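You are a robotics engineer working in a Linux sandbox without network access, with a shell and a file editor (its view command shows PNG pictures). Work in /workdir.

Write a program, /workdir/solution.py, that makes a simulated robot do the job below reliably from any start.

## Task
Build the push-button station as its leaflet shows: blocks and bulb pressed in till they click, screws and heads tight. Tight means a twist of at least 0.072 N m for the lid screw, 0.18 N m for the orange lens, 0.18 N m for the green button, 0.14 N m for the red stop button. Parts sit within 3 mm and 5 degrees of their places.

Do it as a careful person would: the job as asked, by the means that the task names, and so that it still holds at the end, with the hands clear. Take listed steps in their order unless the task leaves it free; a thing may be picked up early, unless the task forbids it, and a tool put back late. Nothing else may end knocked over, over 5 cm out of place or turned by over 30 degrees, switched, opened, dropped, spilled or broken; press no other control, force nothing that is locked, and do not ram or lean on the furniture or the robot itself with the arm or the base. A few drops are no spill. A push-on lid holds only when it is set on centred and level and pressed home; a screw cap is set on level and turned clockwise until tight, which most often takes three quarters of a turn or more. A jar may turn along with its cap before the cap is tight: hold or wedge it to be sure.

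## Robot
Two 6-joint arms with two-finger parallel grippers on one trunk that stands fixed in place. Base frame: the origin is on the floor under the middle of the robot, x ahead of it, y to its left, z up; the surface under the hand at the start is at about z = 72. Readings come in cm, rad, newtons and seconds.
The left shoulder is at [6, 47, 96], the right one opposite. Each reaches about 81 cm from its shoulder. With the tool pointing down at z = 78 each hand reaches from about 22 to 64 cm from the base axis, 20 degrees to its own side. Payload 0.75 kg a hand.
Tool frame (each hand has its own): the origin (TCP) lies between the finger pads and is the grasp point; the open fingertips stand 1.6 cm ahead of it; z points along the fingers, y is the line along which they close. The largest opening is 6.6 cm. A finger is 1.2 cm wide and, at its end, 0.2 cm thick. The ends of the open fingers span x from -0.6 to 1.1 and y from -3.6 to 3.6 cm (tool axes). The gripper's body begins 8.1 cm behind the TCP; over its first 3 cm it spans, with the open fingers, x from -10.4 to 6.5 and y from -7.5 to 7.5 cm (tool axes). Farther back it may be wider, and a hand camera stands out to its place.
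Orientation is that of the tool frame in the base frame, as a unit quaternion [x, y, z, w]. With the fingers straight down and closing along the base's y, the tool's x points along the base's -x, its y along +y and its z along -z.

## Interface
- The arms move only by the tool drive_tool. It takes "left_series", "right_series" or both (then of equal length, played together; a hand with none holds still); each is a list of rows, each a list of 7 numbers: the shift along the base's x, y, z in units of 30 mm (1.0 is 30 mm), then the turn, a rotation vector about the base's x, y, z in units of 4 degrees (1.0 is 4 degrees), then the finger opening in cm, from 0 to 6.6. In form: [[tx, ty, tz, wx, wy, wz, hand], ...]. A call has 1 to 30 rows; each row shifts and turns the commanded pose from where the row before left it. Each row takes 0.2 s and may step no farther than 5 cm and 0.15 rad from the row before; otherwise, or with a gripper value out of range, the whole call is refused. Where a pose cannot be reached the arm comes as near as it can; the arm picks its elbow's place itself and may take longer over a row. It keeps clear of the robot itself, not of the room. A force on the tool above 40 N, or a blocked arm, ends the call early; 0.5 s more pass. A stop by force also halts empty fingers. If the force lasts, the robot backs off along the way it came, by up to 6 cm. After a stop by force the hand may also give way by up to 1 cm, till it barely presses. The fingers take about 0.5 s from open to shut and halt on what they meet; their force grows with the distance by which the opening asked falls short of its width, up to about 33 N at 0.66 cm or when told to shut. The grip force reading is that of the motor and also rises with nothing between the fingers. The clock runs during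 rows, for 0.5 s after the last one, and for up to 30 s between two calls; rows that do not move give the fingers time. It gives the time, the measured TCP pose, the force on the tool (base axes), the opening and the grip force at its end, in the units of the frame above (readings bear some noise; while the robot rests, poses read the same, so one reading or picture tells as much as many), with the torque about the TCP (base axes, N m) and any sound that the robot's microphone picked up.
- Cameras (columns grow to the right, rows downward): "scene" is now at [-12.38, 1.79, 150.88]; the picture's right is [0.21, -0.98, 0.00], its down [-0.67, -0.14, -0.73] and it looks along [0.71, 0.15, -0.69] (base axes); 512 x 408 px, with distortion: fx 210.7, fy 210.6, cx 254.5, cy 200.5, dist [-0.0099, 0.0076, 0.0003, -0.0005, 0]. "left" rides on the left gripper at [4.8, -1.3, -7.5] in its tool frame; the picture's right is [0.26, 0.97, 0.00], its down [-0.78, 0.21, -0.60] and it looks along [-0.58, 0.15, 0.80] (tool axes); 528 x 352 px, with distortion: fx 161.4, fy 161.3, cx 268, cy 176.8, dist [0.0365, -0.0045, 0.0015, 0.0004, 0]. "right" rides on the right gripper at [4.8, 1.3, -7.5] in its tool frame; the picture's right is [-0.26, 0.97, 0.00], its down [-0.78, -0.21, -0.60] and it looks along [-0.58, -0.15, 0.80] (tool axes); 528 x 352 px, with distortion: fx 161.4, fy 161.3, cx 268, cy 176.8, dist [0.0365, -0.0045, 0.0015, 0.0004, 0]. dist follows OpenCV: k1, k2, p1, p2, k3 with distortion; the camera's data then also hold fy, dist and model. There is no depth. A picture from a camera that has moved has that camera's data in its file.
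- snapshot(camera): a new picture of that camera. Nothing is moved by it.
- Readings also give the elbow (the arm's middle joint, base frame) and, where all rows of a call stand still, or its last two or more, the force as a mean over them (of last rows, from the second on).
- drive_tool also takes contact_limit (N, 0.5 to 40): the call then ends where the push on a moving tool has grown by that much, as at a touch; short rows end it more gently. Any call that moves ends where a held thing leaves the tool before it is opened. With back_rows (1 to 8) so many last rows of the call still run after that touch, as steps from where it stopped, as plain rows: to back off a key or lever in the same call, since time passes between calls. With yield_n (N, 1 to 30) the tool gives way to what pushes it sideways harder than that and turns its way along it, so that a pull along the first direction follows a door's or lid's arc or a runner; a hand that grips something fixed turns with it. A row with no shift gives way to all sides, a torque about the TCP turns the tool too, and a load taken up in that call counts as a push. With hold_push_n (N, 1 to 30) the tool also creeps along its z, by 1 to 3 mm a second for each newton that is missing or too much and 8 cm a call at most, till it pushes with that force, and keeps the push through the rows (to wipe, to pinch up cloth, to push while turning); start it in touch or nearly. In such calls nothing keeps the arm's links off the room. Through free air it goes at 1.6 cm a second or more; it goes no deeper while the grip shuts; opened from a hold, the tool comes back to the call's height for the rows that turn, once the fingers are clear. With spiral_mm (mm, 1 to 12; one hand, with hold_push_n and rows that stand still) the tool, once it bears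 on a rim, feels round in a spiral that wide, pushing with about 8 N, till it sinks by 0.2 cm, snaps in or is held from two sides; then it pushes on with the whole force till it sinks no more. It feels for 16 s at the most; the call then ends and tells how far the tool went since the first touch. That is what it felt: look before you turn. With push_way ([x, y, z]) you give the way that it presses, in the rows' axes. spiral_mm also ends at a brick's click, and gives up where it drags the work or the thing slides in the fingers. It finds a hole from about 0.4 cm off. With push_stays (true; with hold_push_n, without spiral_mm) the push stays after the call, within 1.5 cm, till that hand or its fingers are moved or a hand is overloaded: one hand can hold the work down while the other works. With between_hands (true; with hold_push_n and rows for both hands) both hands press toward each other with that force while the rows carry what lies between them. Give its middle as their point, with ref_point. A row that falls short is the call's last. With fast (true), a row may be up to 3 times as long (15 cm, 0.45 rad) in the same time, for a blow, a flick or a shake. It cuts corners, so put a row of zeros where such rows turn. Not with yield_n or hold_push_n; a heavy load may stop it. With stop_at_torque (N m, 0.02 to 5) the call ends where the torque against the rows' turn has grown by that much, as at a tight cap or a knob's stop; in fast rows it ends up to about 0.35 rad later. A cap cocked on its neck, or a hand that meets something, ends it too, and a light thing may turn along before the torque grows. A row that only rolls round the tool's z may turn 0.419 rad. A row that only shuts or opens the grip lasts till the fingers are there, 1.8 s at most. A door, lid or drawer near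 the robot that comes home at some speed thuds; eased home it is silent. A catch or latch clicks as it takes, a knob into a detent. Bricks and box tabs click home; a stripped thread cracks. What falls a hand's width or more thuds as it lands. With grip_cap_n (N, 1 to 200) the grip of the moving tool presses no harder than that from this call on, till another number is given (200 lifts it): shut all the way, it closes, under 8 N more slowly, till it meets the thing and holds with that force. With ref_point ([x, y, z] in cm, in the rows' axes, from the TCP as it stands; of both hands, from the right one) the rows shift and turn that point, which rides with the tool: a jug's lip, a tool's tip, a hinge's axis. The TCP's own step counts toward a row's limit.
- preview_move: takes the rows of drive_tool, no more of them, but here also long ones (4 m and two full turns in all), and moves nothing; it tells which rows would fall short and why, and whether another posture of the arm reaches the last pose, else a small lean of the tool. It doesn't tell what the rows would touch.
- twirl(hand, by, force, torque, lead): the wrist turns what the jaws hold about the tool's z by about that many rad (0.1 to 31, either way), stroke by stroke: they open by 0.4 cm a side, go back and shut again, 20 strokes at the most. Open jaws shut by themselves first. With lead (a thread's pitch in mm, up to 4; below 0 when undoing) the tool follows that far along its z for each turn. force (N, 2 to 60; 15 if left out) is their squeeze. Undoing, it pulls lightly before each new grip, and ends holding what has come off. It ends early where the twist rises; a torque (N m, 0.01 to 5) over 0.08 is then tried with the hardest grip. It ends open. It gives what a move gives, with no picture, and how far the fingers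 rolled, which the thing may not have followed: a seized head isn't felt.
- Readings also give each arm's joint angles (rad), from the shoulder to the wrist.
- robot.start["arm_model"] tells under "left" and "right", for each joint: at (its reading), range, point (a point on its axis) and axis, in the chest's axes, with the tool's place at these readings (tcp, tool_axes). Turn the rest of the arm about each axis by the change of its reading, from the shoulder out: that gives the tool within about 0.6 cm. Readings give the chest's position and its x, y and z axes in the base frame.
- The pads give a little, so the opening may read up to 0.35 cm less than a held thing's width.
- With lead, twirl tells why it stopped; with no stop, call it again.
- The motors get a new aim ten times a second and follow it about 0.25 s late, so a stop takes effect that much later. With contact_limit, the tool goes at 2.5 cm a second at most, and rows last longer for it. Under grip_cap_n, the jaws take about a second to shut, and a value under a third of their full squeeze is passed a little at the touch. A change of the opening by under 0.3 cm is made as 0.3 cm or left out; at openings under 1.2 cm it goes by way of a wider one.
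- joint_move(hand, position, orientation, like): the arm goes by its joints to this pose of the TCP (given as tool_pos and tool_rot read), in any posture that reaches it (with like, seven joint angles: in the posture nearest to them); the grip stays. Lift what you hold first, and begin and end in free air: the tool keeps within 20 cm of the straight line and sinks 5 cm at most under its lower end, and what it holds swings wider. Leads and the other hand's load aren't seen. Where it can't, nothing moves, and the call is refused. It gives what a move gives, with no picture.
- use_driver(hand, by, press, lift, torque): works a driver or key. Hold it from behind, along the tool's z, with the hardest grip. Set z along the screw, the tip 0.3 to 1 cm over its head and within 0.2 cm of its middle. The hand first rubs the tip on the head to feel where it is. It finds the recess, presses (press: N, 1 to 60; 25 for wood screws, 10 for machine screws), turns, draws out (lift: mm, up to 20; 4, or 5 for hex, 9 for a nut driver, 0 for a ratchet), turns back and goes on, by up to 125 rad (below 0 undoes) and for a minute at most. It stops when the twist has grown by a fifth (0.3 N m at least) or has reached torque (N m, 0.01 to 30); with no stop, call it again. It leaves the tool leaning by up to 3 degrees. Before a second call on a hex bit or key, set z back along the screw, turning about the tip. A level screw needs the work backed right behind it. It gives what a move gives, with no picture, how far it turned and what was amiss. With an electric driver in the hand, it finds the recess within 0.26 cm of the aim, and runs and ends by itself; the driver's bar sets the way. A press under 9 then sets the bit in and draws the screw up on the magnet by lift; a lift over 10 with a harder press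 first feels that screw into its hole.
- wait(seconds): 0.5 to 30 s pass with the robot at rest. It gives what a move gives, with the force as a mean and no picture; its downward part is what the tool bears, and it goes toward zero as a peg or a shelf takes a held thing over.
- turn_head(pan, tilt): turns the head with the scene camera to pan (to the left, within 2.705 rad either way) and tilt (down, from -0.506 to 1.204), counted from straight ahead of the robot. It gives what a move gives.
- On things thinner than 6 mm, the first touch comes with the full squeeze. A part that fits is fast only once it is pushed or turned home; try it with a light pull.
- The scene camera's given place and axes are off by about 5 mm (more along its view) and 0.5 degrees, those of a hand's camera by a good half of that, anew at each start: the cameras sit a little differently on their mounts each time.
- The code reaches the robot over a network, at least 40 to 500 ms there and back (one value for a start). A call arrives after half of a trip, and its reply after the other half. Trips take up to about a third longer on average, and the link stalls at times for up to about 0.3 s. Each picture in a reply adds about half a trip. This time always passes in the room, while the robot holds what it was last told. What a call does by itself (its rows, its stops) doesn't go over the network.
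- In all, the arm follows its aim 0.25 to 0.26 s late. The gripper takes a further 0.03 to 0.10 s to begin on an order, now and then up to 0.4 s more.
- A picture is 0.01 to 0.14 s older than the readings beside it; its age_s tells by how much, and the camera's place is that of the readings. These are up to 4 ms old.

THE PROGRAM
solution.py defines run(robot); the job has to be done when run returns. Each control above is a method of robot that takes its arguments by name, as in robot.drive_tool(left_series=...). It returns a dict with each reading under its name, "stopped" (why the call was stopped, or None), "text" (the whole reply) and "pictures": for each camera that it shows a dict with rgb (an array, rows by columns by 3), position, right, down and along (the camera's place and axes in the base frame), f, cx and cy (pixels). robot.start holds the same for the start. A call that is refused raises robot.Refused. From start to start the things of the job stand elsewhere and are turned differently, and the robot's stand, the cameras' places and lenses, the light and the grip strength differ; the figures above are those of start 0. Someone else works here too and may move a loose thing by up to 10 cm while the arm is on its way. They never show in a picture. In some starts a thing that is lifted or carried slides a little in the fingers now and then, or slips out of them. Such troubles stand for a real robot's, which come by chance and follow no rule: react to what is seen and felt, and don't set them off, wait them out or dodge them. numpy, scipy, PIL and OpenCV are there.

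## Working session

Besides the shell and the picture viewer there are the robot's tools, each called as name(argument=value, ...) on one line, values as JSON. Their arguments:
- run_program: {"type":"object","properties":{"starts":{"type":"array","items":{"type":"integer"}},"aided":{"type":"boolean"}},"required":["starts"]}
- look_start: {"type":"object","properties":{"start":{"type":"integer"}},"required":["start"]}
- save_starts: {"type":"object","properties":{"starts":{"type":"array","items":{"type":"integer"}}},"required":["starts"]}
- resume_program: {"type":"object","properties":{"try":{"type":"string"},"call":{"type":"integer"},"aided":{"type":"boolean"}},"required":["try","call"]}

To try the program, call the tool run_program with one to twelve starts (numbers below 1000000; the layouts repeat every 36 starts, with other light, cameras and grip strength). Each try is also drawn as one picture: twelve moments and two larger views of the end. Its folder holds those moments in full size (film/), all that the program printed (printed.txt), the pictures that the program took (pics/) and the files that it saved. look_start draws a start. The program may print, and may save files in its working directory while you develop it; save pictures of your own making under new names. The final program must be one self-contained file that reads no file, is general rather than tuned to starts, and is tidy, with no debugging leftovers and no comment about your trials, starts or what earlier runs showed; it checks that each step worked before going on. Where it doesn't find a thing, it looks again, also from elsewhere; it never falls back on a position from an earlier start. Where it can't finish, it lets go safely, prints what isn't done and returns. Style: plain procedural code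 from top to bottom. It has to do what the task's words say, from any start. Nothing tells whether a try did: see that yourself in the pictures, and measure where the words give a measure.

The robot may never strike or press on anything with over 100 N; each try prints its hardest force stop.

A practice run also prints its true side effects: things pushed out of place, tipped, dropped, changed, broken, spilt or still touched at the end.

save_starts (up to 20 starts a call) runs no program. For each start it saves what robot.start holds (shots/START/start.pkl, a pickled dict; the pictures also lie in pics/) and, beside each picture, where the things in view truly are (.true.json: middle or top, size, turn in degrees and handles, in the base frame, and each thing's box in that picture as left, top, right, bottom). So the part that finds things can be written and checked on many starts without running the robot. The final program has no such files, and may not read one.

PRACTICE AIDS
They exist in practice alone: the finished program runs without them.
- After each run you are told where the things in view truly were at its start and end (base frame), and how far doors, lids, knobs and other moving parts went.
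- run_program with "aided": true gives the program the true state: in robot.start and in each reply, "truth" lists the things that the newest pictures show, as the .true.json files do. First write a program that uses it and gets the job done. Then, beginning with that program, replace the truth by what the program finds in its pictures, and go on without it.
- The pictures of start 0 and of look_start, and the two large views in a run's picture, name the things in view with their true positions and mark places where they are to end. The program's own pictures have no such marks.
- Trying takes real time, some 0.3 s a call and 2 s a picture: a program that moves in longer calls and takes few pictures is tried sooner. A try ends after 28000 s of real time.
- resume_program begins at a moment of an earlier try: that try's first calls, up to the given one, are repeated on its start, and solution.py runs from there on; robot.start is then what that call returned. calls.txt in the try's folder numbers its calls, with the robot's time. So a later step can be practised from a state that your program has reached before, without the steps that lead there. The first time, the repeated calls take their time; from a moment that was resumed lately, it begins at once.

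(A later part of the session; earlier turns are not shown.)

```bash
cd /workdir && ls -la . src dev && wc -l src/* && cat src/00_head.py src/10_geometry.py src/20_shapes.py
```

```text
.:
total 40
drwxr-xr-x  9 agent agent 4096 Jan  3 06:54 .
drwxr-xr-x 22 root  root  4096 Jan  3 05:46 ..
drwxr-xr-x  3 agent agent 4096 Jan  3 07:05 dev
drwxr-xr-x  2 agent agent 4096 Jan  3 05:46 pics
drwxr-xr-x 33 agent agent 4096 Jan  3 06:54 runs
drwxr-xr-x 42 agent agent 4096 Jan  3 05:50 shots
-rw-r--r--  1 agent agent  783 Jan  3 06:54 solution.py
drwxr-xr-x  2 agent agent 4096 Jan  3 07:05 src
drwxr-xr-x  3 agent agent 4096 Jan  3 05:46 start0
drwxr-xr-x  2 agent agent 4096 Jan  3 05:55 v

dev:
total 164
drwxr-xr-x 3 agent agent 4096 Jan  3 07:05 .
drwxr-xr-x 9 agent agent 4096 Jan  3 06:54 ..
drwxr-xr-x 2 agent agent 4096 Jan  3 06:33 __pycache__
-rw-r--r-- 1 agent agent 1137 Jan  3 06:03 a1.py
-rw-r--r-- 1 agent agent  620 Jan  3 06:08 a2.py
-rw-r--r-- 1 agent agent  394 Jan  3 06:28 a3.py
-rw-r--r-- 1 agent agent  584 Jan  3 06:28 a4.py
-rw-r--r-- 1 agent agent  664 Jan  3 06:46 a5.py
-rw-r--r-- 1 agent agent  354 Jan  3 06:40 a6.py
-rw-r--r-- 1 agent agent  469 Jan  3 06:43 a7.py
-rw-r--r-- 1 agent agent 6937 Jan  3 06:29 ba.py
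-rw-r--r-- 1 agent agent 2019 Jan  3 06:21 base.py
-rw-r--r-- 1 agent agent 1153 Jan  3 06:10 c1.py
-rw-r--r-- 1 agent agent 1163 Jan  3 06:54 cov.py
-rw-r--r-- 1 agent agent 1734 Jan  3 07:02 d1.py
-rw-r--r-- 1 agent agent  647 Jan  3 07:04 d2.py
-rw-r--r-- 1 agent agent 1122 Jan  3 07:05 d3.py
-rw-r--r-- 1 agent agent  973 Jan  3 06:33 devrun.py
-rw-r--r-- 1 agent agent 2550 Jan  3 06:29 dims2.json
-rw-r--r-- 1 agent agent 3128 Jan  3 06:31 dims_new.json
-rw-r--r-- 1 agent agent 2750 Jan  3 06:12 e1.py
-rw-r--r-- 1 agent agent 2830 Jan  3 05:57 ex.py
-rw-r--r-- 1 agent agent  305 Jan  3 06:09 f1.py
-rw-r--r-- 1 agent agent 3091 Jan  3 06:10 f2.py
-rw-r--r-- 1 agent agent 2436 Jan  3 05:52 kin.py
-rw-r--r-- 1 agent agent 2737 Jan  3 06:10 mdl.py
-rw-r--r-- 1 agent agent  675 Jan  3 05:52 mont.py
-rw-r--r-- 1 agent agent  784 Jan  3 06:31 ov.py
-rw-r--r-- 1 agent agent 1044 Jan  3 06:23 rs.py
-rw-r--r-- 1 agent agent 1426 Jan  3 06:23 rs2.py
-rw-r--r-- 1 agent agent  273 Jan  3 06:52 s1.py
-rw-r--r-- 1 agent agent  430 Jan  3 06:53 s2.py
-rw-r--r-- 1 agent agent  544 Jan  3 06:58 s3.py
-rw-r--r-- 1 agent agent 2030 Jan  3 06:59 s4.py
-rw-r--r-- 1 agent agent 1018 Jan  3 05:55 show.py
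-rw-r--r-- 1 agent agent 4866 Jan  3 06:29 shp.py
-rw-r--r-- 1 agent agent  498 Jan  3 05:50 tr.py
-rw-r--r-- 1 agent agent  736 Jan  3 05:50 tr2.py
-rw-r--r-- 1 agent agent  348 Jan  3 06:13 z1.py

src:
total 92
drwxr-xr-x 2 agent agent  4096 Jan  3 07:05 .
drwxr-xr-x 9 agent agent  4096 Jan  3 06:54 ..
-rw-r--r-- 1 agent agent   326 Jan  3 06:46 00_head.py
-rw-r--r-- 1 agent agent  3662 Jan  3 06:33 10_geometry.py
-rw-r--r-- 1 agent agent  3750 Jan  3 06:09 20_shapes.py
-rw-r--r-- 1 agent agent  5291 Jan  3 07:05 25_kit.py
-rw-r--r-- 1 agent agent  3057 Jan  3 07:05 27_parts.py
-rw-r--r-- 1 agent agent  8061 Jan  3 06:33 30_vision.py
-rw-r--r-- 1 agent agent  8877 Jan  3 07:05 40_arm.py
-rw-r--r-- 1 agent agent  3740 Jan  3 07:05 45_room.py
-rw-r--r-- 1 agent agent  9780 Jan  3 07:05 50_survey.py
-rw-r--r-- 1 agent agent 12987 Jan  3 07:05 60_finding.py
-rw-r--r-- 1 agent agent  5454 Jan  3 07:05 70_planning.py
    9 src/00_head.py
  110 src/10_geometry.py
   81 src/20_shapes.py
   83 src/25_kit.py
   47 src/27_parts.py
  152 src/30_vision.py
  199 src/40_arm.py
   67 src/45_room.py
  189 src/50_survey.py
  244 src/60_finding.py
   90 src/70_planning.py
 1271 total
"""Builds the push-button station: blocks, bulb, lid, screws, legend plates and heads, in the leaflet's order."""

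from itertools import product
from math import acos, atan2, cos, degrees, hypot, pi, radians, sin

import cv2
import numpy as np
from scipy.spatial import ConvexHull
from scipy.spatial.transform import Rotation
# ---------------------------------------------------------------- poses and arm geometry

X, Y, Z = np.eye(3)
DOWN = np.diag([-1.0, 1.0, -1.0])
SIDE = {"left": 1.0, "right": -1.0}
UPPER_ARM, FOREARM, HAND = np.array([5.955, 0.0, 30.0]), 30.0, 19.975
JOINT_LOW = np.array([-3.054, -1.815, 0.035, -3.054, -1.832, -3.054])
JOINT_HIGH = np.array([3.054, 1.2217, 3.106, 3.054, 2.199, 3.054])


def unit(v):
    return np.asarray(v, float) / (np.linalg.norm(v, axis=-1, keepdims=True) + 1e-12)


def rot_x(a):
    return np.array([[1, 0, 0], [0, cos(a), -sin(a)], [0, sin(a), cos(a)]])


def rot_y(a):
    return np.array([[cos(a), 0, sin(a)], [0, 1, 0], [-sin(a), 0, cos(a)]])


def rot_z(a):
    return np.array([[cos(a), -sin(a), 0], [sin(a), cos(a), 0], [0, 0, 1]])


def rot(vector):
    return cv2.Rodrigues(np.asarray(vector, float))[0]


def rot_vector(R):
    return Rotation.from_matrix(R).as_rotvec()


def pose(R=np.eye(3), p=(0, 0, 0)):
    T = np.eye(4)
    T[:3, :3], T[:3, 3] = R, p
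    return T


def shift(p):
    return pose(p=p)


def standing(x, y, z, yaw=0.0):
    return pose(rot_z(yaw), (x, y, z))


def yaw_of(T):
    return atan2(T[1, 0], T[0, 0])


def inverse(T):
    return pose(T[:3, :3].T, -T[:3, :3].T @ T[:3, 3])


def apply(T, points):
    return np.asarray(points, float) @ T[:3, :3].T + T[:3, 3]


def nudge(T, step):
    """T shifted by step[:3] and turned about its own origin by step[3:]."""
    return pose(rot(step[3:]) @ T[:3, :3], T[:3, 3] + step[:3])


def difference(A, B):
    """The step that nudges B onto A."""
    return np.r_[A[:3, 3] - B[:3, 3], rot_vector(A[:3, :3] @ B[:3, :3].T)]


def shoulder(hand):
    return np.array([6.0, 47.0 * SIDE[hand], 96.0])


def arm_chain(hand, q):
    """The tool pose, and the axis and a point of each joint."""
    way = -SIDE[hand]
    waist = rot_z(way * q[0])
    elbow = shoulder(hand) + waist @ rot_y(q[1]) @ UPPER_ARM
    forearm = waist @ rot_y(q[1] + q[2]) @ rot_z(way * q[3])
    wrist = elbow + FOREARM * forearm[:, 2]
    tool = forearm @ rot_y(q[4]) @ rot_z(way * q[5])
    axes = [way * Z, waist[:, 1], waist[:, 1], way * forearm[:, 2], forearm[:, 1], way * tool[:, 2]]
    points = [shoulder(hand), shoulder(hand), elbow, wrist, wrist, wrist]
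    return pose(tool, wrist + HAND * tool[:, 2]), np.array(axes), np.array(points)


def forward(hand, q):
    return arm_chain(hand, q)[0]


def jacobian(hand, q):
    T, axes, points = arm_chain(hand, q)
    return np.vstack([np.cross(axes, T[:3, 3] - points).T, axes.T])


def joints_for(hand, T):
    """Joint angles (elbow up, wrist bent down) for one or many tool poses; beyond reach the arm is straight."""
    way, upper, bend = -SIDE[hand], hypot(UPPER_ARM[0], UPPER_ARM[2]), atan2(UPPER_ARM[0], UPPER_ARM[2])
    x, y, z = np.moveaxis(T[..., :3, 3] - HAND * T[..., :3, 2] - shoulder(hand), -1, 0)
    fold = np.arccos(np.clip((x * x + y * y + z * z - upper ** 2 - FOREARM ** 2) / (2 * upper * FOREARM), -1, 1))
    heading = np.arctan2(y, x)
    lean = np.arctan2(np.hypot(x, y), z) - np.arctan2(FOREARM * np.sin(fold), upper + FOREARM * np.cos(fold))
    cos_h, sin_h, cos_p, sin_p = (f(a)[..., None] for a in (heading, lean + fold) for f in (np.cos, np.sin))
    outward = cos_h * T[..., 0, :3] + sin_h * T[..., 1, :3]
    under = cos_p * outward - sin_p * T[..., 2, :3]
    aside = cos_h * T[..., 1, :3] - sin_h * T[..., 0, :3]
    along = sin_p * outward + cos_p * T[..., 2, :3]
    return np.stack([way * heading, lean - bend, fold + bend, way * np.arctan2(aside[..., 2], under[..., 2]),
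                     np.arccos(along[..., 2].clip(-1, 1)), way * np.arctan2(along[..., 1], -along[..., 0])], axis=-1)
# ---------------------------------------------------------------- shapes
# A shape has "edges" (rows of point, direction, the two face normals, sharpness and length)
# and "solids" (convex bodies, as their corners and their face planes).

def edge_rows(a, b, normal_1, normal_2, sharp, spacing):
    a, b = np.asarray(a, float), np.asarray(b, float)
    length = np.linalg.norm(b - a)
    count = max(1, round(length / spacing))
    points = a + np.outer((np.arange(count) + 0.5) / count, b - a)
    return np.c_[points, np.tile(np.r_[unit(b - a), normal_1, normal_2, sharp, length / count], (count, 1))]


def join(*shapes):
    return {"edges": np.vstack([s["edges"] for s in shapes]), "solids": [b for s in shapes for b in s["solids"]]}


def moved(shape, T):
    edges, R = shape["edges"].copy(), T[:3, :3]
    edges[:, :12] = (edges[:, :12].reshape(-1, 3) @ R.T).reshape(-1, 12)
    edges[:, :3] += T[:3, 3]
    back = inverse(T)
    return {"edges": edges, "solids": [(apply(T, corners), planes @ back) for corners, planes in shape["solids"]]}


def hull(corners):
    """A convex body without edges: it only hides things and stands in the way."""
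    found = ConvexHull(corners)
    planes = np.unique(found.equations.round(5), axis=0)
    return {"edges": np.zeros((0, 14)), "solids": [(found.points[found.vertices], planes)]}


def filler(xs, ys, zs):
    return hull([(x, y, z) for x in xs for y in ys for z in zs])


def rectangle(xs, ys):
    return [(xs[0], ys[0]), (xs[1], ys[0]), (xs[1], ys[1]), (xs[0], ys[1])]


def circle(x, y, radius, count=24):
    return [(x + radius * cos(2 * pi * k / count), y + radius * sin(2 * pi * k / count)) for k in range(count)]


def marking(outline, z, spacing=0.3, closed=True):
    """A line that is seen from above."""
    pairs = zip(outline, outline[1:] + outline[:1] * closed)
    return {"edges": np.vstack([edge_rows((*a, z), (*b, z), Z, Z, 1, spacing) for a, b in pairs]), "solids": []}


def prism(outline, zs, spacing=0.25):
    """The edges of an upright body with an anticlockwise outline."""
    points = np.c_[outline, np.zeros(len(outline))]
    following = np.roll(points, -1, axis=0)
    normals = unit(np.cross(following - points, Z))
    rows = []
    for k, (a, b) in enumerate(zip(points, following)):
        rows += [edge_rows(a + zs[0] * Z, b + zs[0] * Z, normals[k], -Z, 1, spacing),
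                 edge_rows(a + zs[1] * Z, b + zs[1] * Z, normals[k], Z, 1, spacing),
                 edge_rows(a + zs[0] * Z, a + zs[1] * Z, normals[k], normals[k - 1], 1, spacing)]
    return {"edges": np.vstack(rows), "solids": []}


def box(xs, ys, zs, spacing=0.25):
    return join(prism(rectangle(xs, ys), zs, spacing), filler(xs, ys, zs))


def lathe(profile, sharp=(), count=32, spacing=0.15):
    """A convex turned body from (radius, z) pairs, bottom to top; sharp lists the rims that show as lines."""
    profile = np.array(profile, float)
    steps = np.diff(profile, axis=0)
    slopes = np.vstack([[0, -1], unit(np.c_[steps[:, 1], -steps[:, 0]]), [0, 1]])
    half = pi / count
    ahead, behind = rot_z(half), rot_z(-half)
    points = np.c_[profile[:, 0] * (1 + half ** 2 / 3), 0 * profile[:, 0], profile[:, 1]]
    normals = np.c_[slopes[:, 0], 0 * slopes[:, 0], slopes[:, 1]]
    rows = [edge_rows(behind @ p, ahead @ p, normals[k], normals[k + 1], k in sharp, 9) for k, p in enumerate(points)]
    rows += [edge_rows(ahead @ a, ahead @ b, n, ahead @ ahead @ n, 0, spacing)
             for a, b, n in zip(points, points[1:], normals[1:])]
    wedge = {"edges": np.vstack(rows), "solids": []}
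    body = hull([(*xy, z) for radius, z in profile for xy in circle(0, 0, radius, 12)])
    return join(body, *[moved(wedge, pose(rot_z(2 * half * k))) for k in range(count)])
```

```bash
cd /workdir && cat src/25_kit.py src/27_parts.py
```

```text
# ---------------------------------------------------------------- the kit and the gripper (cm)
# Each part has its origin in the middle of its foot, z up and x away from the robot, as it sits in the station.

TABLE, BOARD_TOP = 72.0, 72.9
PITCH, SCREW_SPAN, SEAT_FLOOR, CASE_TOP, LID_TOP, COLLAR_TOP, TOWER_TOP = 4.6, 7.8, 1.1, 3.46, 2.88, 3.86, 3.28


def block_shape(*extras):
    outline = [(-1.89, 0), (1.89, 0), (1.89, 2.14), (0.89, 2.14), (0.89, TOWER_TOP), (-0.89, TOWER_TOP),
               (-0.89, 2.14), (-1.89, 2.14)]
    return join(moved(prism(outline, (-0.89, 0.89)), pose(rot_x(pi / 2))),
                filler((-1.89, 1.89), (-0.89, 0.89), (0, 2.14)), filler((-0.89, 0.89), (-0.89, 0.89), (2, TOWER_TOP)),
                *extras)


def case_shape():
    shapes = [box((-5.44, 5.44), (-11.44, 11.44), (0, 0.63), 0.5), filler((-1, 1), (8.8, 10.6), (0.8, 3)),
              prism(rectangle((-2.9, 2.9), (-8.8, 8.8)), (0.63, CASE_TOP), 0.5)]
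    for side in (1, -1):
        shapes += [filler((2.3 * side, 2.9 * side), (-6.7, 6.7), (0, 3.85)),
                   filler((-2.9, 2.9), (6.7 * side, 8.8 * side), (0, CASE_TOP)),
                   filler((-2, 2), (6.4 * side, 6.7 * side), (3.2, 3.85)),
                   marking(circle(0, SCREW_SPAN * side, 0.28, 10), CASE_TOP)]
    for y in (-PITCH, 0, PITCH):
        shapes += [marking(rectangle((-a, a), (y - b, y + b)), 1.53, 0.4) for a, b in ((1.92, 0.95), (2.17, 1.19))]
    return join(*shapes)


def lid_shape():
    collar = join(lathe([(1.09, LID_TOP), (1.09, COLLAR_TOP)], (0,), 24, 0.3), marking(circle(0, 0, 0.76), COLLAR_TOP))
    return join(box((-2.9, 2.9), (-8.8, 8.8), (0, LID_TOP), 0.5),
                *[moved(collar, shift(y * Y)) for y in (-PITCH, 0, PITCH)],
                *[marking(circle(0, y, 0.29, 10), LID_TOP) for y in (-SCREW_SPAN, SCREW_SPAN)])


def plate_shape():
    rim, bore = circle(0, 0, 1.57, 40), circle(0, 0, 1.14, 40)
    ring = [hull([(*line[k - j], z) for line in (rim, bore) for j in (0, 2, 4) for z in (0, 0.18)]) for k in range(0, 40, 4)]
    return join(box((-2.9, -1.8), (-1.53, 1.53), (0, 0.85), 0.2), filler((-1.8, -1.19), (-1.53, 1.53), (0, 0.14)), *ring,
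                marking(rim[-15:] + rim[:16], 0.18, closed=False), marking(bore, 0.18),
                *[marking([(-1.19, 1.05 * side), (-1.19, 1.53 * side), (-1.8, 1.53 * side)], 0.14, 0.2, False)
                  for side in (1, -1)])


def fingers(gap):
    return join(*[moved(FINGER, np.diag([1.0, side, 1, 1]) @ shift(gap / 2 * Y)) for side in (1, -1)])


BOARD = join(marking(rectangle((-16.4, 16.4), (-36.88, 36.88)), 0, 1.0), filler((-16.5, 16.5), (-37, 37), (-0.9, -0.01)),
             box((-0.48, 2.5), (-23, -15), (0, 2.38), 0.5))
CASE, LID, PLATE = case_shape(), lid_shape(), plate_shape()
RIBS = join(*[marking([(-2.7, y + aside), (-1.4, y + aside)], LID_TOP + 0.05, closed=False)
              for y in (-PITCH, 0, PITCH) for aside in (-1.72, 1.72)])
SWITCH_BLOCK = block_shape(box((-0.29, 0.29), (-0.29, 0.29), (TOWER_TOP, 3.78)))
LAMP_BLOCK = block_shape(marking(circle(0, 0, 0.49, 16), TOWER_TOP))
BULB = join(lathe([(0.42, 1.03), (0.59, 1.2), (0.59, 2.2), (0.3, 2.6)], (0,), 24), lathe([(0.42, 0), (0.42, 1.03)], (), 24))
SCREW = join(lathe([(0.43, 3.65), (0.43, 3.9), (0.36, 3.98)], (), 24), lathe([(0.23, 0), (0.23, 3.65)], (), 16))
LENS = join(lathe([(1.46, 1.18), (1.43, 2.04), (0.9, 2.55), (0.3, 2.7)], (0,)), lathe([(1.48, 0), (1.48, 1.18)]))
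GREEN_BUTTON = join(lathe([(1.5, 1.12), (1.5, 1.45)], (0,)), lathe([(1.1, 1.45), (1.1, 1.84)], (1,)),
                    lathe([(1.5, 0), (1.5, 1.12)]))
STOP_BUTTON = join(lathe([(1.48, 1.53), (1.88, 1.74), (1.88, 2.46), (1.3, 2.8), (0.3, 2.88)], (0,)),
                   lathe([(1.48, 0), (1.48, 1.53)]))

SCREW_HOLES = np.array([(1, -16.8, 3), (1, -21.2, 3)])
BULB_HOLDER = filler((-7.5, -4.5), (15.7, 18.7), (0, 0.8))
SCREWDRIVER = join(filler((7.2, 10.8), (-35, -22.5), (0, 3.2)), filler((8.4, 9.6), (-22.5, -14), (0, 1.9)))
LABEL = filler((-16.3, -14.8), (-5.8, 5.8), (-0.2, 0.1))
LEAFLET = hull([(x, y, z) for x, z in ((22, -1), (35, 26), (45, -1)) for y in (-33, 27)])
DECK = filler((-20, 19), (-62, 62), (TABLE, 83.4))
FIXTURES = join(BOARD, BULB_HOLDER, SCREWDRIVER, LABEL)

PAD_X, FINGER_TIP = 0.32, 1.6
FINGER_LINES = [((0.81, 0, 1.6), (-0.17, 0, 1.6)), ((-0.17, -0.01, 1.6), (-2.52, 0.646, -4.986)),
                ((0.825, 0.227, 1.587), (1.828, 2.365, -3.386)), ((0.214, 0.206, -0.224), (0.984, 0.622, -4.282)),
                ((-1.643, 0.729, -5.591), (1.649, 0.757, -5.576))]
FINGER = join({"edges": np.vstack([edge_rows(a, b, X, -X, 1, 0.12) for a, b in FINGER_LINES]), "solids": []},
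              hull([(0.9, -0.06, 1.66), (-0.27, -0.06, 1.66), (0.9, 0.28, 1.66), (-0.27, 0.28, 1.66), (2.15, 0.5, -4),
                    (1.95, 2.55, -3.7), (-2.75, 0.62, -5.4), (-2.5, 2.7, -5.4), (-1.9, 2.5, -3.6), (2, 0.65, -5.6)]),
              hull([(x, y, z) for x, z in ((1.9, -3.7), (2.8, -4.6), (2.85, -5.4), (2.2, -7.5), (-2.2, -7.5), (-2.6, -5.4))
                    for y in (0.55, 2.8)]))
RAIL = filler((-2, 1.5), (-8, 8), (-9, -6.7))
MOUNT = {"left": pose(rot_z(radians(75.16)) @ rot_x(radians(-36.62)), (4.93, -1.35, -7.43)),
         "right": pose(rot_z(radians(104.84)) @ rot_x(radians(-36.64)), (4.86, 1.16, -7.48))}
# ---------------------------------------------------------------- the parts
# A kind of part has: how many of its solids carry its colour, the sides that it can rest on (as the part's own
# upward direction), in how many turns it looks the same, and its grips (middle, closing axis, width, cost).

def kind(shape, tinted, rests, turns, grips, steady=2):
    corners = np.vstack([corners for corners, _ in shape["solids"]])
    middle = (corners.min(0) + corners.max(0)) / 2
    return {"shape": shape, "paint": [(solid[0], k < tinted) for k, solid in enumerate(shape["solids"])],
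            "rests": unit(rests), "steady": steady, "turns": turns, "grips": grips, "corners": corners,
            "middle": middle, "radius": np.linalg.norm(corners - middle, axis=1).max(),
            "lying height": 0.55 * np.ptp(corners, axis=0).min()}


def block_kind(shape):
    return kind(shape, 2, [Z, Y, X], 2, [((0, 0, 2.8), X, 1.78, 0), ((0, 0, 2.3), Y, 1.78, 0), ((0, 0, 1.2), Y, 1.78, 0.2),
                                         ((0, 0, 1.2), X, 3.78, 0.2)])


def head_kind(shape, tinted, height, width, lean):
    head = kind(shape, tinted, [Z, X + lean * Z, -Z], ROUND, [((0, 0, height), Y, width, 0)])
    head["paint"].append((np.c_[circle(0, 0, 1.05, 12), np.zeros(12)], True))
    return head


ROUND = 24
LAMP, SWITCH = block_kind(LAMP_BLOCK), block_kind(SWITCH_BLOCK)
PILOT_BULB = kind(BULB, 1, [X, Z], ROUND, [((0, 0, 1.9), Y, 1.18, 0)], 1)
COVER = kind(LID, 1, [Z], 1, [((0, 0, 3.6), axis, 2.18, 0) for axis in (X, Y)])
LID_SCREW = kind(SCREW, 2, [X + 0.055 * Z], ROUND, [((0, 0, 3.8), Y, 0.86, 0)])
LEGEND = kind(PLATE, 12, [Z, X, -Z - 0.2 * X], 1, [((-2.35, 0, 0.7), Y, 3.06, 0), ((-2.35, 0, 0.8), X, 1.1, 0.5)])

PARTS = {
    "white lamp block": {**LAMP, "colour": "white", "place": (0, PITCH, SEAT_FLOOR)},
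    "green switch block": {**SWITCH, "colour": "green", "place": (0, 0, SEAT_FLOOR)},
    "red switch block": {**SWITCH, "colour": "red", "place": (0, -PITCH, SEAT_FLOOR)},
    "bulb": {**PILOT_BULB, "colour": "cream", "place": (0, PITCH, SEAT_FLOOR + TOWER_TOP - 1.0)},
    "lid": {**COVER, "colour": "yellow", "place": (0, 0, CASE_TOP)},
    "left screw": {**LID_SCREW, "colour": "steel", "place": (0, SCREW_SPAN, CASE_TOP + LID_TOP - 3.65)},
    "right screw": {**LID_SCREW, "colour": "steel", "place": (0, -SCREW_SPAN, CASE_TOP + LID_TOP - 3.65)},
    "white plate": {**LEGEND, "colour": "white", "place": (0, PITCH, CASE_TOP + LID_TOP)},
    "black plate": {**LEGEND, "colour": "black", "place": (0, 0, CASE_TOP + LID_TOP)},
    "red plate": {**LEGEND, "colour": "red", "place": (0, -PITCH, CASE_TOP + LID_TOP)},
    "green button": {**head_kind(GREEN_BUTTON, 2, 0.9, 3.0, 0), "colour": "green", "place": (0, 0, CASE_TOP + LID_TOP + 0.18)},
    "orange lens": {**head_kind(LENS, 1, 1.2, 2.96, 0), "colour": "orange", "place": (0, PITCH, CASE_TOP + LID_TOP + 0.18)},
    "red stop button": {**head_kind(STOP_BUTTON, 1, 2.1, 3.76, 0.23), "colour": "red",
                        "place": (0, -PITCH, CASE_TOP + LID_TOP + 0.18)},
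}
```

```bash
cd /workdir && cat src/30_vision.py src/40_arm.py
```

```text
# ---------------------------------------------------------------- fitting shapes to pictures
# A view holds a picture, its lens, its camera's pose and the solids that ride in front of it.

def light_of(rgb):
    """A picture in linear light, in which a blurred edge is symmetric."""
    return cv2.GaussianBlur(255 * (rgb.astype(np.float32) / 255) ** 2.2, (0, 0), 0.5)


def view_of(picture):
    lens = np.array([[picture["f"], 0, picture["cx"]], [0, picture.get("fy", picture["f"]), picture["cy"]], [0, 0, 1]])
    axes = Rotation.from_matrix(np.c_[picture["right"], picture["down"], picture["along"]]).as_matrix()
    rgb = np.asarray(picture["rgb"], np.uint8)
    return {"rgb": rgb, "tone": light_of(rgb), "lens": lens, "dist": np.array(picture.get("dist", [0] * 5), float),
            "camera": pose(axes, picture["position"]), "solids": []}


def project(view, points):
    """Pixels and depths of points in the base frame."""
    local = (np.asarray(points, float) - view["camera"][:3, 3]) @ view["camera"][:3, :3]
    depth = np.maximum(local[..., 2], 1e-3)
    x, y = np.clip(local[..., 0] / depth, -2.2, 2.2), np.clip(local[..., 1] / depth, -1.6, 1.6)
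    k1, k2, p1, p2 = view["dist"][:4]
    r2 = x * x + y * y
    scale = 1 + k1 * r2 + k2 * r2 * r2
    bent = np.stack([x * scale + 2 * p1 * x * y + p2 * (r2 + 2 * x * x),
                     y * scale + 2 * p2 * x * y + p1 * (r2 + 2 * y * y)], axis=-1)
    return bent * view["lens"].diagonal()[:2] + view["lens"][:2, 2], local[..., 2]


def rays(view, pixels):
    flat = cv2.undistortPoints(np.asarray(pixels, float).reshape(-1, 1, 2), view["lens"], view["dist"])[:, 0]
    return unit(np.c_[flat, np.ones(len(flat))] @ view["camera"][:3, :3].T)


def on_level(view, pixels, z):
    """Where the lines of sight through pixels meet the height z."""
    eye, way = view["camera"][:3, 3], rays(view, pixels)
    return eye + way * ((z - eye[2]) / np.minimum(way[:, 2:], -1e-3))


def in_picture(view, pixels, depth, margin=4):
    rows, columns = view["rgb"].shape[:2]
    return (depth > 2) & (pixels > margin).all(-1) & (pixels < (columns - margin, rows - margin)).all(-1)


def hidden(eye, points, solids, inset=0.02):
    """Which points lie behind or inside one of the solids."""
    covered = np.zeros(len(points), bool)
    sight = points - eye
    way = unit(sight)
    for corners, planes in solids:
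        middle = corners.mean(0)
        radius2, offset = ((corners - middle) ** 2).sum(1).max(), middle - eye
        near = np.flatnonzero(~covered & (offset @ offset - (way @ offset) ** 2 < radius2))
        if len(near):
            rate = sight[near] @ planes[:, :3].T + 1e-12
            crossing = -(planes[:, :3] @ eye + planes[:, 3] + inset) / rate
            enter, leave = np.where(rate < 0, crossing, 0).max(1), np.where(rate > 0, crossing, 1).min(1)
            covered[near] = np.maximum(enter, 0) < np.minimum(leave, 1)
    return covered


def sample(image, pixels):
    return cv2.remap(image, pixels.astype(np.float32), None, cv2.INTER_LINEAR, borderMode=cv2.BORDER_REPLICATE)


def visible_edges(view, shape, T, others=()):
    """Numbers of the edge rows that the camera can see when the shape is at T."""
    edges, eye = shape["edges"], apply(inverse(T), view["camera"][:3, 3])
    sight = eye - edges[:, :3]
    first, second = (sight * edges[:, 6:9]).sum(1) > 0, (sight * edges[:, 9:12]).sum(1) > 0
    keep = np.flatnonzero((first != second) | (first & (edges[:, 12] > 0)))
    keep = keep[in_picture(view, *project(view, apply(T, edges[keep, :3])))]
    keep = keep[~hidden(eye, edges[keep, :3], shape["solids"])]
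    return keep[~hidden(view["camera"][:3, 3], apply(T, edges[keep, :3]), view["solids"] + list(others))]


def edge_pixels(view, edges, T):
    """For edge rows: points, pixels, normals in the picture, and the length in pixels that each stands for."""
    points = apply(T, edges[:, :3])
    pixels = project(view, points)[0]
    along = (project(view, points + 0.01 * edges[:, 3:6] @ T[:3, :3].T)[0] - pixels) / 0.01
    return points, pixels, unit(along[:, ::-1] * (1, -1)), np.linalg.norm(along, axis=1) * edges[:, 13]


def edge_candidates(view, pixels, normals, reach):
    """Offsets along the normals, and strengths (0 to 1), of the three clearest steps in colour near each pixel."""
    steps = np.arange(-reach - 1.5, reach + 1.6, 0.5)
    line = pixels[:, None] + steps[None, :, None] * normals[:, None]
    aside = (normals[:, ::-1] * (1, -1))[:, None]
    strips = [sample(view["tone"], line + k * aside) for k in (-1, 0, 1)]
    profile = sum(strips) / 3
    across = np.linalg.norm(profile[:, 4:] + profile[:, 3:-1] - profile[:, 1:-3] - profile[:, :-4], axis=2) / 3
    along = np.linalg.norm(strips[2] - strips[0], axis=2)[:, 3:-3] / 2
    before, here, after = across[:, :-2], across[:, 1:-1], across[:, 2:]
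    contrast = np.maximum(here - 1.2 * along, 0) * 20 / (profile[:, 3:-3].mean(2) + 2) ** 0.75
    peaks = np.where((here > before) & (here >= after), contrast, 0)
    best = np.argsort(-peaks, axis=1)[:, :3]
    offsets = steps[3:-3] + 0.25 * (after - before) / np.maximum(2 * here - before - after, 1e-6)
    strength = np.take_along_axis(peaks, best, 1)
    return np.take_along_axis(offsets, best, 1).clip(-99, 99), strength ** 2 / (strength ** 2 + 3.0 ** 2)


def pixel_gradient(view, points, pixels, normals):
    """How far each pixel moves along its normal for a shift of its point."""
    return np.stack([((project(view, points + 0.01 * axis)[0] - pixels) * normals).sum(1) / 0.01
                     for axis in np.eye(3)], axis=1)


def edge_evidence(view, shape, T, reach, others=()):
    """For each visible edge: how it moves in the picture as T is nudged, the steps in colour near it, its weight."""
    edges = shape["edges"][visible_edges(view, shape, T, others)]
    if not len(edges):
        return np.zeros((0, 6)), np.zeros((0, 3)), np.zeros((0, 3)), np.zeros(0)
    points, pixels, normals, spans = edge_pixels(view, edges, T)
    gradient = pixel_gradient(view, points, pixels, normals)
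    slopes = np.c_[gradient, np.cross(points - T[:3, 3], gradient)]
    return (slopes, *edge_candidates(view, pixels, normals, reach), np.minimum(spans, 6))


def best_step(evidence, known, pull, reach):
    """The step that best explains the evidence and the prior residuals; the share of edges found; their length."""
    slopes, offsets, strengths, weights = map(np.concatenate, zip(*evidence))
    step = np.zeros(slopes.shape[1])
    for width in np.geomspace(0.7 * reach, max(0.2 * reach, 0.5), 6):
        match = strengths * np.exp(-0.5 * ((offsets - (slopes @ step)[:, None]) / width) ** 2)
        share = match / (match.sum(1, keepdims=True) + 0.15) * (weights / (6 * width ** 2))[:, None]
        normal = (slopes.T * share.sum(1)) @ slopes + pull.T @ pull + 1e-3 * np.eye(len(step))
        step = np.linalg.solve(normal, slopes.T @ (share * offsets).sum(1) - pull.T @ known)
    match = strengths * np.exp(-0.5 * ((offsets - (slopes @ step)[:, None]) / 0.7) ** 2)
    return step, match.max(1) @ weights / (weights.sum() + 1e-9), weights.sum()


def fit(views, shape, T, prior, reaches=(6, 3, 2), others=()):
    """Moves a shape from T onto the edges in the views.

    prior(T) gives residuals, in standard deviations, for what else is known about the pose.
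    Returns the pose, the share of the visible edges that were found, and their length in pixels.
    """
    for reach in reaches:
        known = prior(T)
        pull = np.stack([(prior(nudge(T, 1e-4 * axis)) - known) / 1e-4 for axis in np.eye(6)], axis=1)
        evidence = [edge_evidence(view, shape, T, reach, others) for view in views]
        step, found, length = best_step(evidence, known, pull, reach)
        T = nudge(T, step)
    return T, found, length


def near_pose(T0, shift_sd, turn_sd):
    """A prior that ties a pose to T0 (cm and degrees, one number or one for each base axis)."""
    spread = np.r_[np.ones(3) * shift_sd, np.radians(np.ones(3) * turn_sd)]
    return lambda T: difference(T, T0) / spread
# ---------------------------------------------------------------- the arms: readings, errors and fine motion
# An arm's "errors" are the shift (3) and tilt (2) of its base, its joint offsets (6) and its camera's offset (6).

ERROR_SPREAD = np.r_[0.5, 0.5, 0.4, np.radians([0.5, 0.5, 0.8, 0.7, 0.7, 3, 3, 3]), 0.3, 0.3, 0.5, np.radians([0.3] * 3)]
FRICTION = np.array([5.2, 12, 7, 2, 3, 5]) / 1000
SAG = np.array([0, 0.40, 0.52, 0.8, 1.0, 0]) / 1000
STIFFNESS = np.array([43, 250, 227, 78, 60, 10.4])


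class Setback(Exception):
    """A step did not work and has to be begun again."""


def new_arm(hand):
    return {"hand": hand, "errors": np.zeros(17), "play": np.zeros(6), "opening": 6.6, "aim": None, "synced": False,
            "holds": None, "in hand": None}


def base_of(hand, errors):
    return shift(shoulder(hand) + errors[:3]) @ pose(rot([*errors[3:5], 0])) @ shift(-shoulder(hand))


def tool_at(hand, errors, q):
    return base_of(hand, errors) @ forward(hand, q + errors[5:11])


def camera_at(hand, errors, q):
    return tool_at(hand, errors, q) @ nudge(MOUNT[hand], errors[11:17])


def tool_pose(arm, q=None):
    """Where the tool truly is at the joint readings q, or now."""
    return tool_at(arm["hand"], arm["errors"], arm["q"] if q is None else q)


def readings_for(arm, T):
    """The joint readings at which the tool truly is at T."""
    return joints_for(arm["hand"], inverse(base_of(arm["hand"], arm["errors"])) @ T) - arm["errors"][5:11]


def blend(hand, angles, T):
    """Joint angles from two noisy readings of them: the angles themselves and a tool pose."""
    trust = 1 / np.r_[[0.012] * 3, [0.0008] * 3]
    rows = np.vstack([jacobian(hand, angles) * trust[:, None], np.eye(6) / 0.0005])
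    return angles + np.linalg.lstsq(rows, np.r_[difference(T, forward(hand, angles)) * trust, np.zeros(6)], rcond=None)[0]


def take_readings(cell, reply):
    for hand, arm in cell["arms"].items():
        T = pose(Rotation.from_quat(reply[hand + "_tool_rot"]).as_matrix(), reply[hand + "_tool_pos"])
        arm["q"] = blend(hand, np.array(reply[hand + "_joint angles"])[[0, 1, 3, 4, 5, 6]], T)
        arm["gap"] = reply[hand + "_finger_gap"]
        arm["force"] = np.array(reply.get(hand + "_mean force", reply[hand + "_wrist_force"]), float)
        arm["moment"] = np.array(reply[hand + "_moment"], float)
    cell["clicks"] += reply["text"].lower().count("click")


def rows_between(hand, start, end):
    """Rows that follow the straight line between two sets of joint angles."""
    roll_only = np.abs(end - start)[:5].max() < 1e-9
    count = 1
    while True:
        poses = [forward(hand, start + (end - start) * k / count) for k in range(count + 1)]
        steps = np.array([difference(b, a) for a, b in zip(poses, poses[1:])])
        excess = max(np.linalg.norm(steps[:, :3], axis=1).max() / 4.0,
                     np.linalg.norm(steps[:, 3:], axis=1).max() / (0.4 if roll_only else 0.145))
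        if excess <= 1:
            return np.c_[steps[:, :3] / 3, np.degrees(steps[:, 3:]) / 4].tolist()
        count = max(count + 1, int(count * excess))


def drive(cell, arm, aims, opening=None, **limits):
    """Sends the motors through the joint aims. Returns why the arm stopped early, or None."""
    hand, rows = arm["hand"], []
    if opening is not None:
        arm["opening"] = float(np.clip(opening, 0, 6.6))
    for aim in aims:
        rows += [row + [arm["opening"]] for row in rows_between(hand, arm["aim"], aim)]
        arm["aim"] = aim
    for first in range(0, len(rows), 30):
        reply = cell["robot"].drive_tool(**{hand + "_series": rows[first:first + 30]}, **limits)
        take_readings(cell, reply)
        stop = reply["stopped"] or ("out of reach" if "out of reach" in reply["text"] else None)
        if stop:
            arm["aim"], arm["synced"] = arm["q"].copy(), False
            return stop
    return None


def sag(hand, q):
    """What has to be added to joint aims to bear the arm's own weight."""
    T, axes, points = arm_chain(hand, q)
    return SAG * (axes * np.cross(apply(T, (0.6, 0, -10.5)) - points, Z)).sum(1)


def synchronise(cell, arm):
    """In free air: gives the motors an aim that is known exactly, at the place where the arm is."""
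    aim = arm["q"] + sag(arm["hand"], arm["q"])
    T = forward(arm["hand"], aim)
    try:
        reply = cell["robot"].joint_move(hand=arm["hand"], position=T[:3, 3].tolist(), like=np.insert(aim, 2, 0).tolist(),
                                         orientation=Rotation.from_matrix(T[:3, :3]).as_quat().tolist())
    except cell["robot"].Refused:
        arm["aim"] = arm["q"].copy() if arm["aim"] is None else arm["aim"]
        return
    take_readings(cell, reply)
    arm["aim"], arm["synced"] = aim, not reply["stopped"]


def send(cell, arm, aims, opening=None):
    stop = drive(cell, arm, aims, opening)
    if stop:
        raise Setback(f"the {arm['hand']} arm stopped: {stop}")


def follow(cell, arm, path, opening=None, rest=0):
    """Takes the arm through the joint readings of a path, against its weight and its friction."""
    aims = []
    for before, q in zip([arm["q"], *path], path):
        arm["play"] = np.clip(arm["play"] + (q - before) / FRICTION, -1, 1)
        aims.append(q + sag(arm["hand"], q) + FRICTION * arm["play"])
    send(cell, arm, aims + aims[-1:] * rest, opening)


def glide(cell, arm, T, stride=1.5, opening=None, rest=0):
    """Takes the tool to T along a straight line, to within some millimetres."""
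    start = tool_pose(arm)
    step = difference(T, start)
    count = int(np.linalg.norm(step[:3]) / stride + np.linalg.norm(step[3:]) / 0.14) + 1
    follow(cell, arm, [readings_for(arm, nudge(start, step * (k + 1) / count)) for k in range(count)], opening, rest)


def shift_command(cell, arm, ways, opening=None):
    """Shifts the commanded pose by each of the ways, all counted from where it is now."""
    command = forward(arm["hand"], arm["aim"])
    send(cell, arm, [joints_for(arm["hand"], shift(way) @ command) for way in ways], opening)


def set_fingers(cell, arm, opening, rows=2):
    send(cell, arm, [arm["aim"]] * rows, opening)


def align(cell, arm, T, point, tolerance, up=Z):
    """In free air: comes down onto T again and again, till a point of the tool is over its place.

    Friction and the coarse steps of the motors spoil small corrections. So each try comes the same way,
    from above and from one side, with the same commanded orientation. Returns by how much the point is off.
    """
    hand, q = arm["hand"], readings_for(arm, T)
    aside = unit(np.cross(Z, T[:3, 3] - shoulder(hand)))
    rates = np.linalg.solve(jacobian(hand, q), np.c_[np.r_[-up, 0, 0, 0], np.r_[-aside, 0, 0, 0]])
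    side = 1 if rates[0, 0] * rates[0, 1] >= 0 else -1
    play = (rates @ (1.5, 0.7 * side) / FRICTION).clip(-1, 1)
    command = forward(hand, q + sag(hand, q) + FRICTION * play)
    ways = [2.0 * up, 2.2 * up + 0.8 * side * aside, 2.2 * up + 0.8 * side * aside] + [k * up for k in (2.0, 1.2, 0.7, 0.3, 0)]
    for tries in range(10):
        send(cell, arm, [joints_for(hand, shift(way) @ command) for way in ways])
        arm["play"] = play
        miss = apply(tool_pose(arm), point) - apply(T, point)
        if np.linalg.norm(miss - (miss @ up) * up) < tolerance * (1 + tries / 8) and -0.15 < miss @ up < 0.3:
            break
        command = shift(-miss * max(1 - 0.2 * tries, 0.5)) @ command
    return miss


def lower(cell, arm, point, goal, up=Z, give=0.45):
    """Comes down till a point of the tool is level with the goal, or till it bears on something.

    Returns how high above the goal it has stayed.
    """
    height, lost = (apply(tool_pose(arm), point) - goal) @ up, 0
    for _ in range(25):
        if height < 0.06 or lost > give:
            break
        step = np.clip(0.7 * height, 0.14, 0.25 if lost > 0.15 else 0.45)
        shift_command(cell, arm, [-step * up])
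        before, height = height, (apply(tool_pose(arm), point) - goal) @ up
        lost = max(0, lost + step - 1.3 * (before - height))
    return height


def bearing(arm, force):
    """What has to be added to the joint aims for the tool to exert a force (N)."""
    return jacobian(arm["hand"], arm["q"])[:3].T @ force / 100 / STIFFNESS


def photograph(cell, arm):
    hand = arm["hand"]
    view = view_of(cell["robot"].snapshot(camera=hand)["pictures"][hand])
    view.update(hand=hand, gap=arm["gap"], q=blend(hand, arm["q"], view["camera"] @ inverse(MOUNT[hand])))
    return place_view(view, arm["errors"])


def place_view(view, errors):
    """Puts a hand's picture, and the fingers in it, where they truly were."""
    view["tool"] = tool_at(view["hand"], errors, view["q"])
    view["camera"] = camera_at(view["hand"], errors, view["q"])
    view["solids"] = moved(join(fingers(view["gap"]), RAIL), view["tool"])["solids"]
    return view
```

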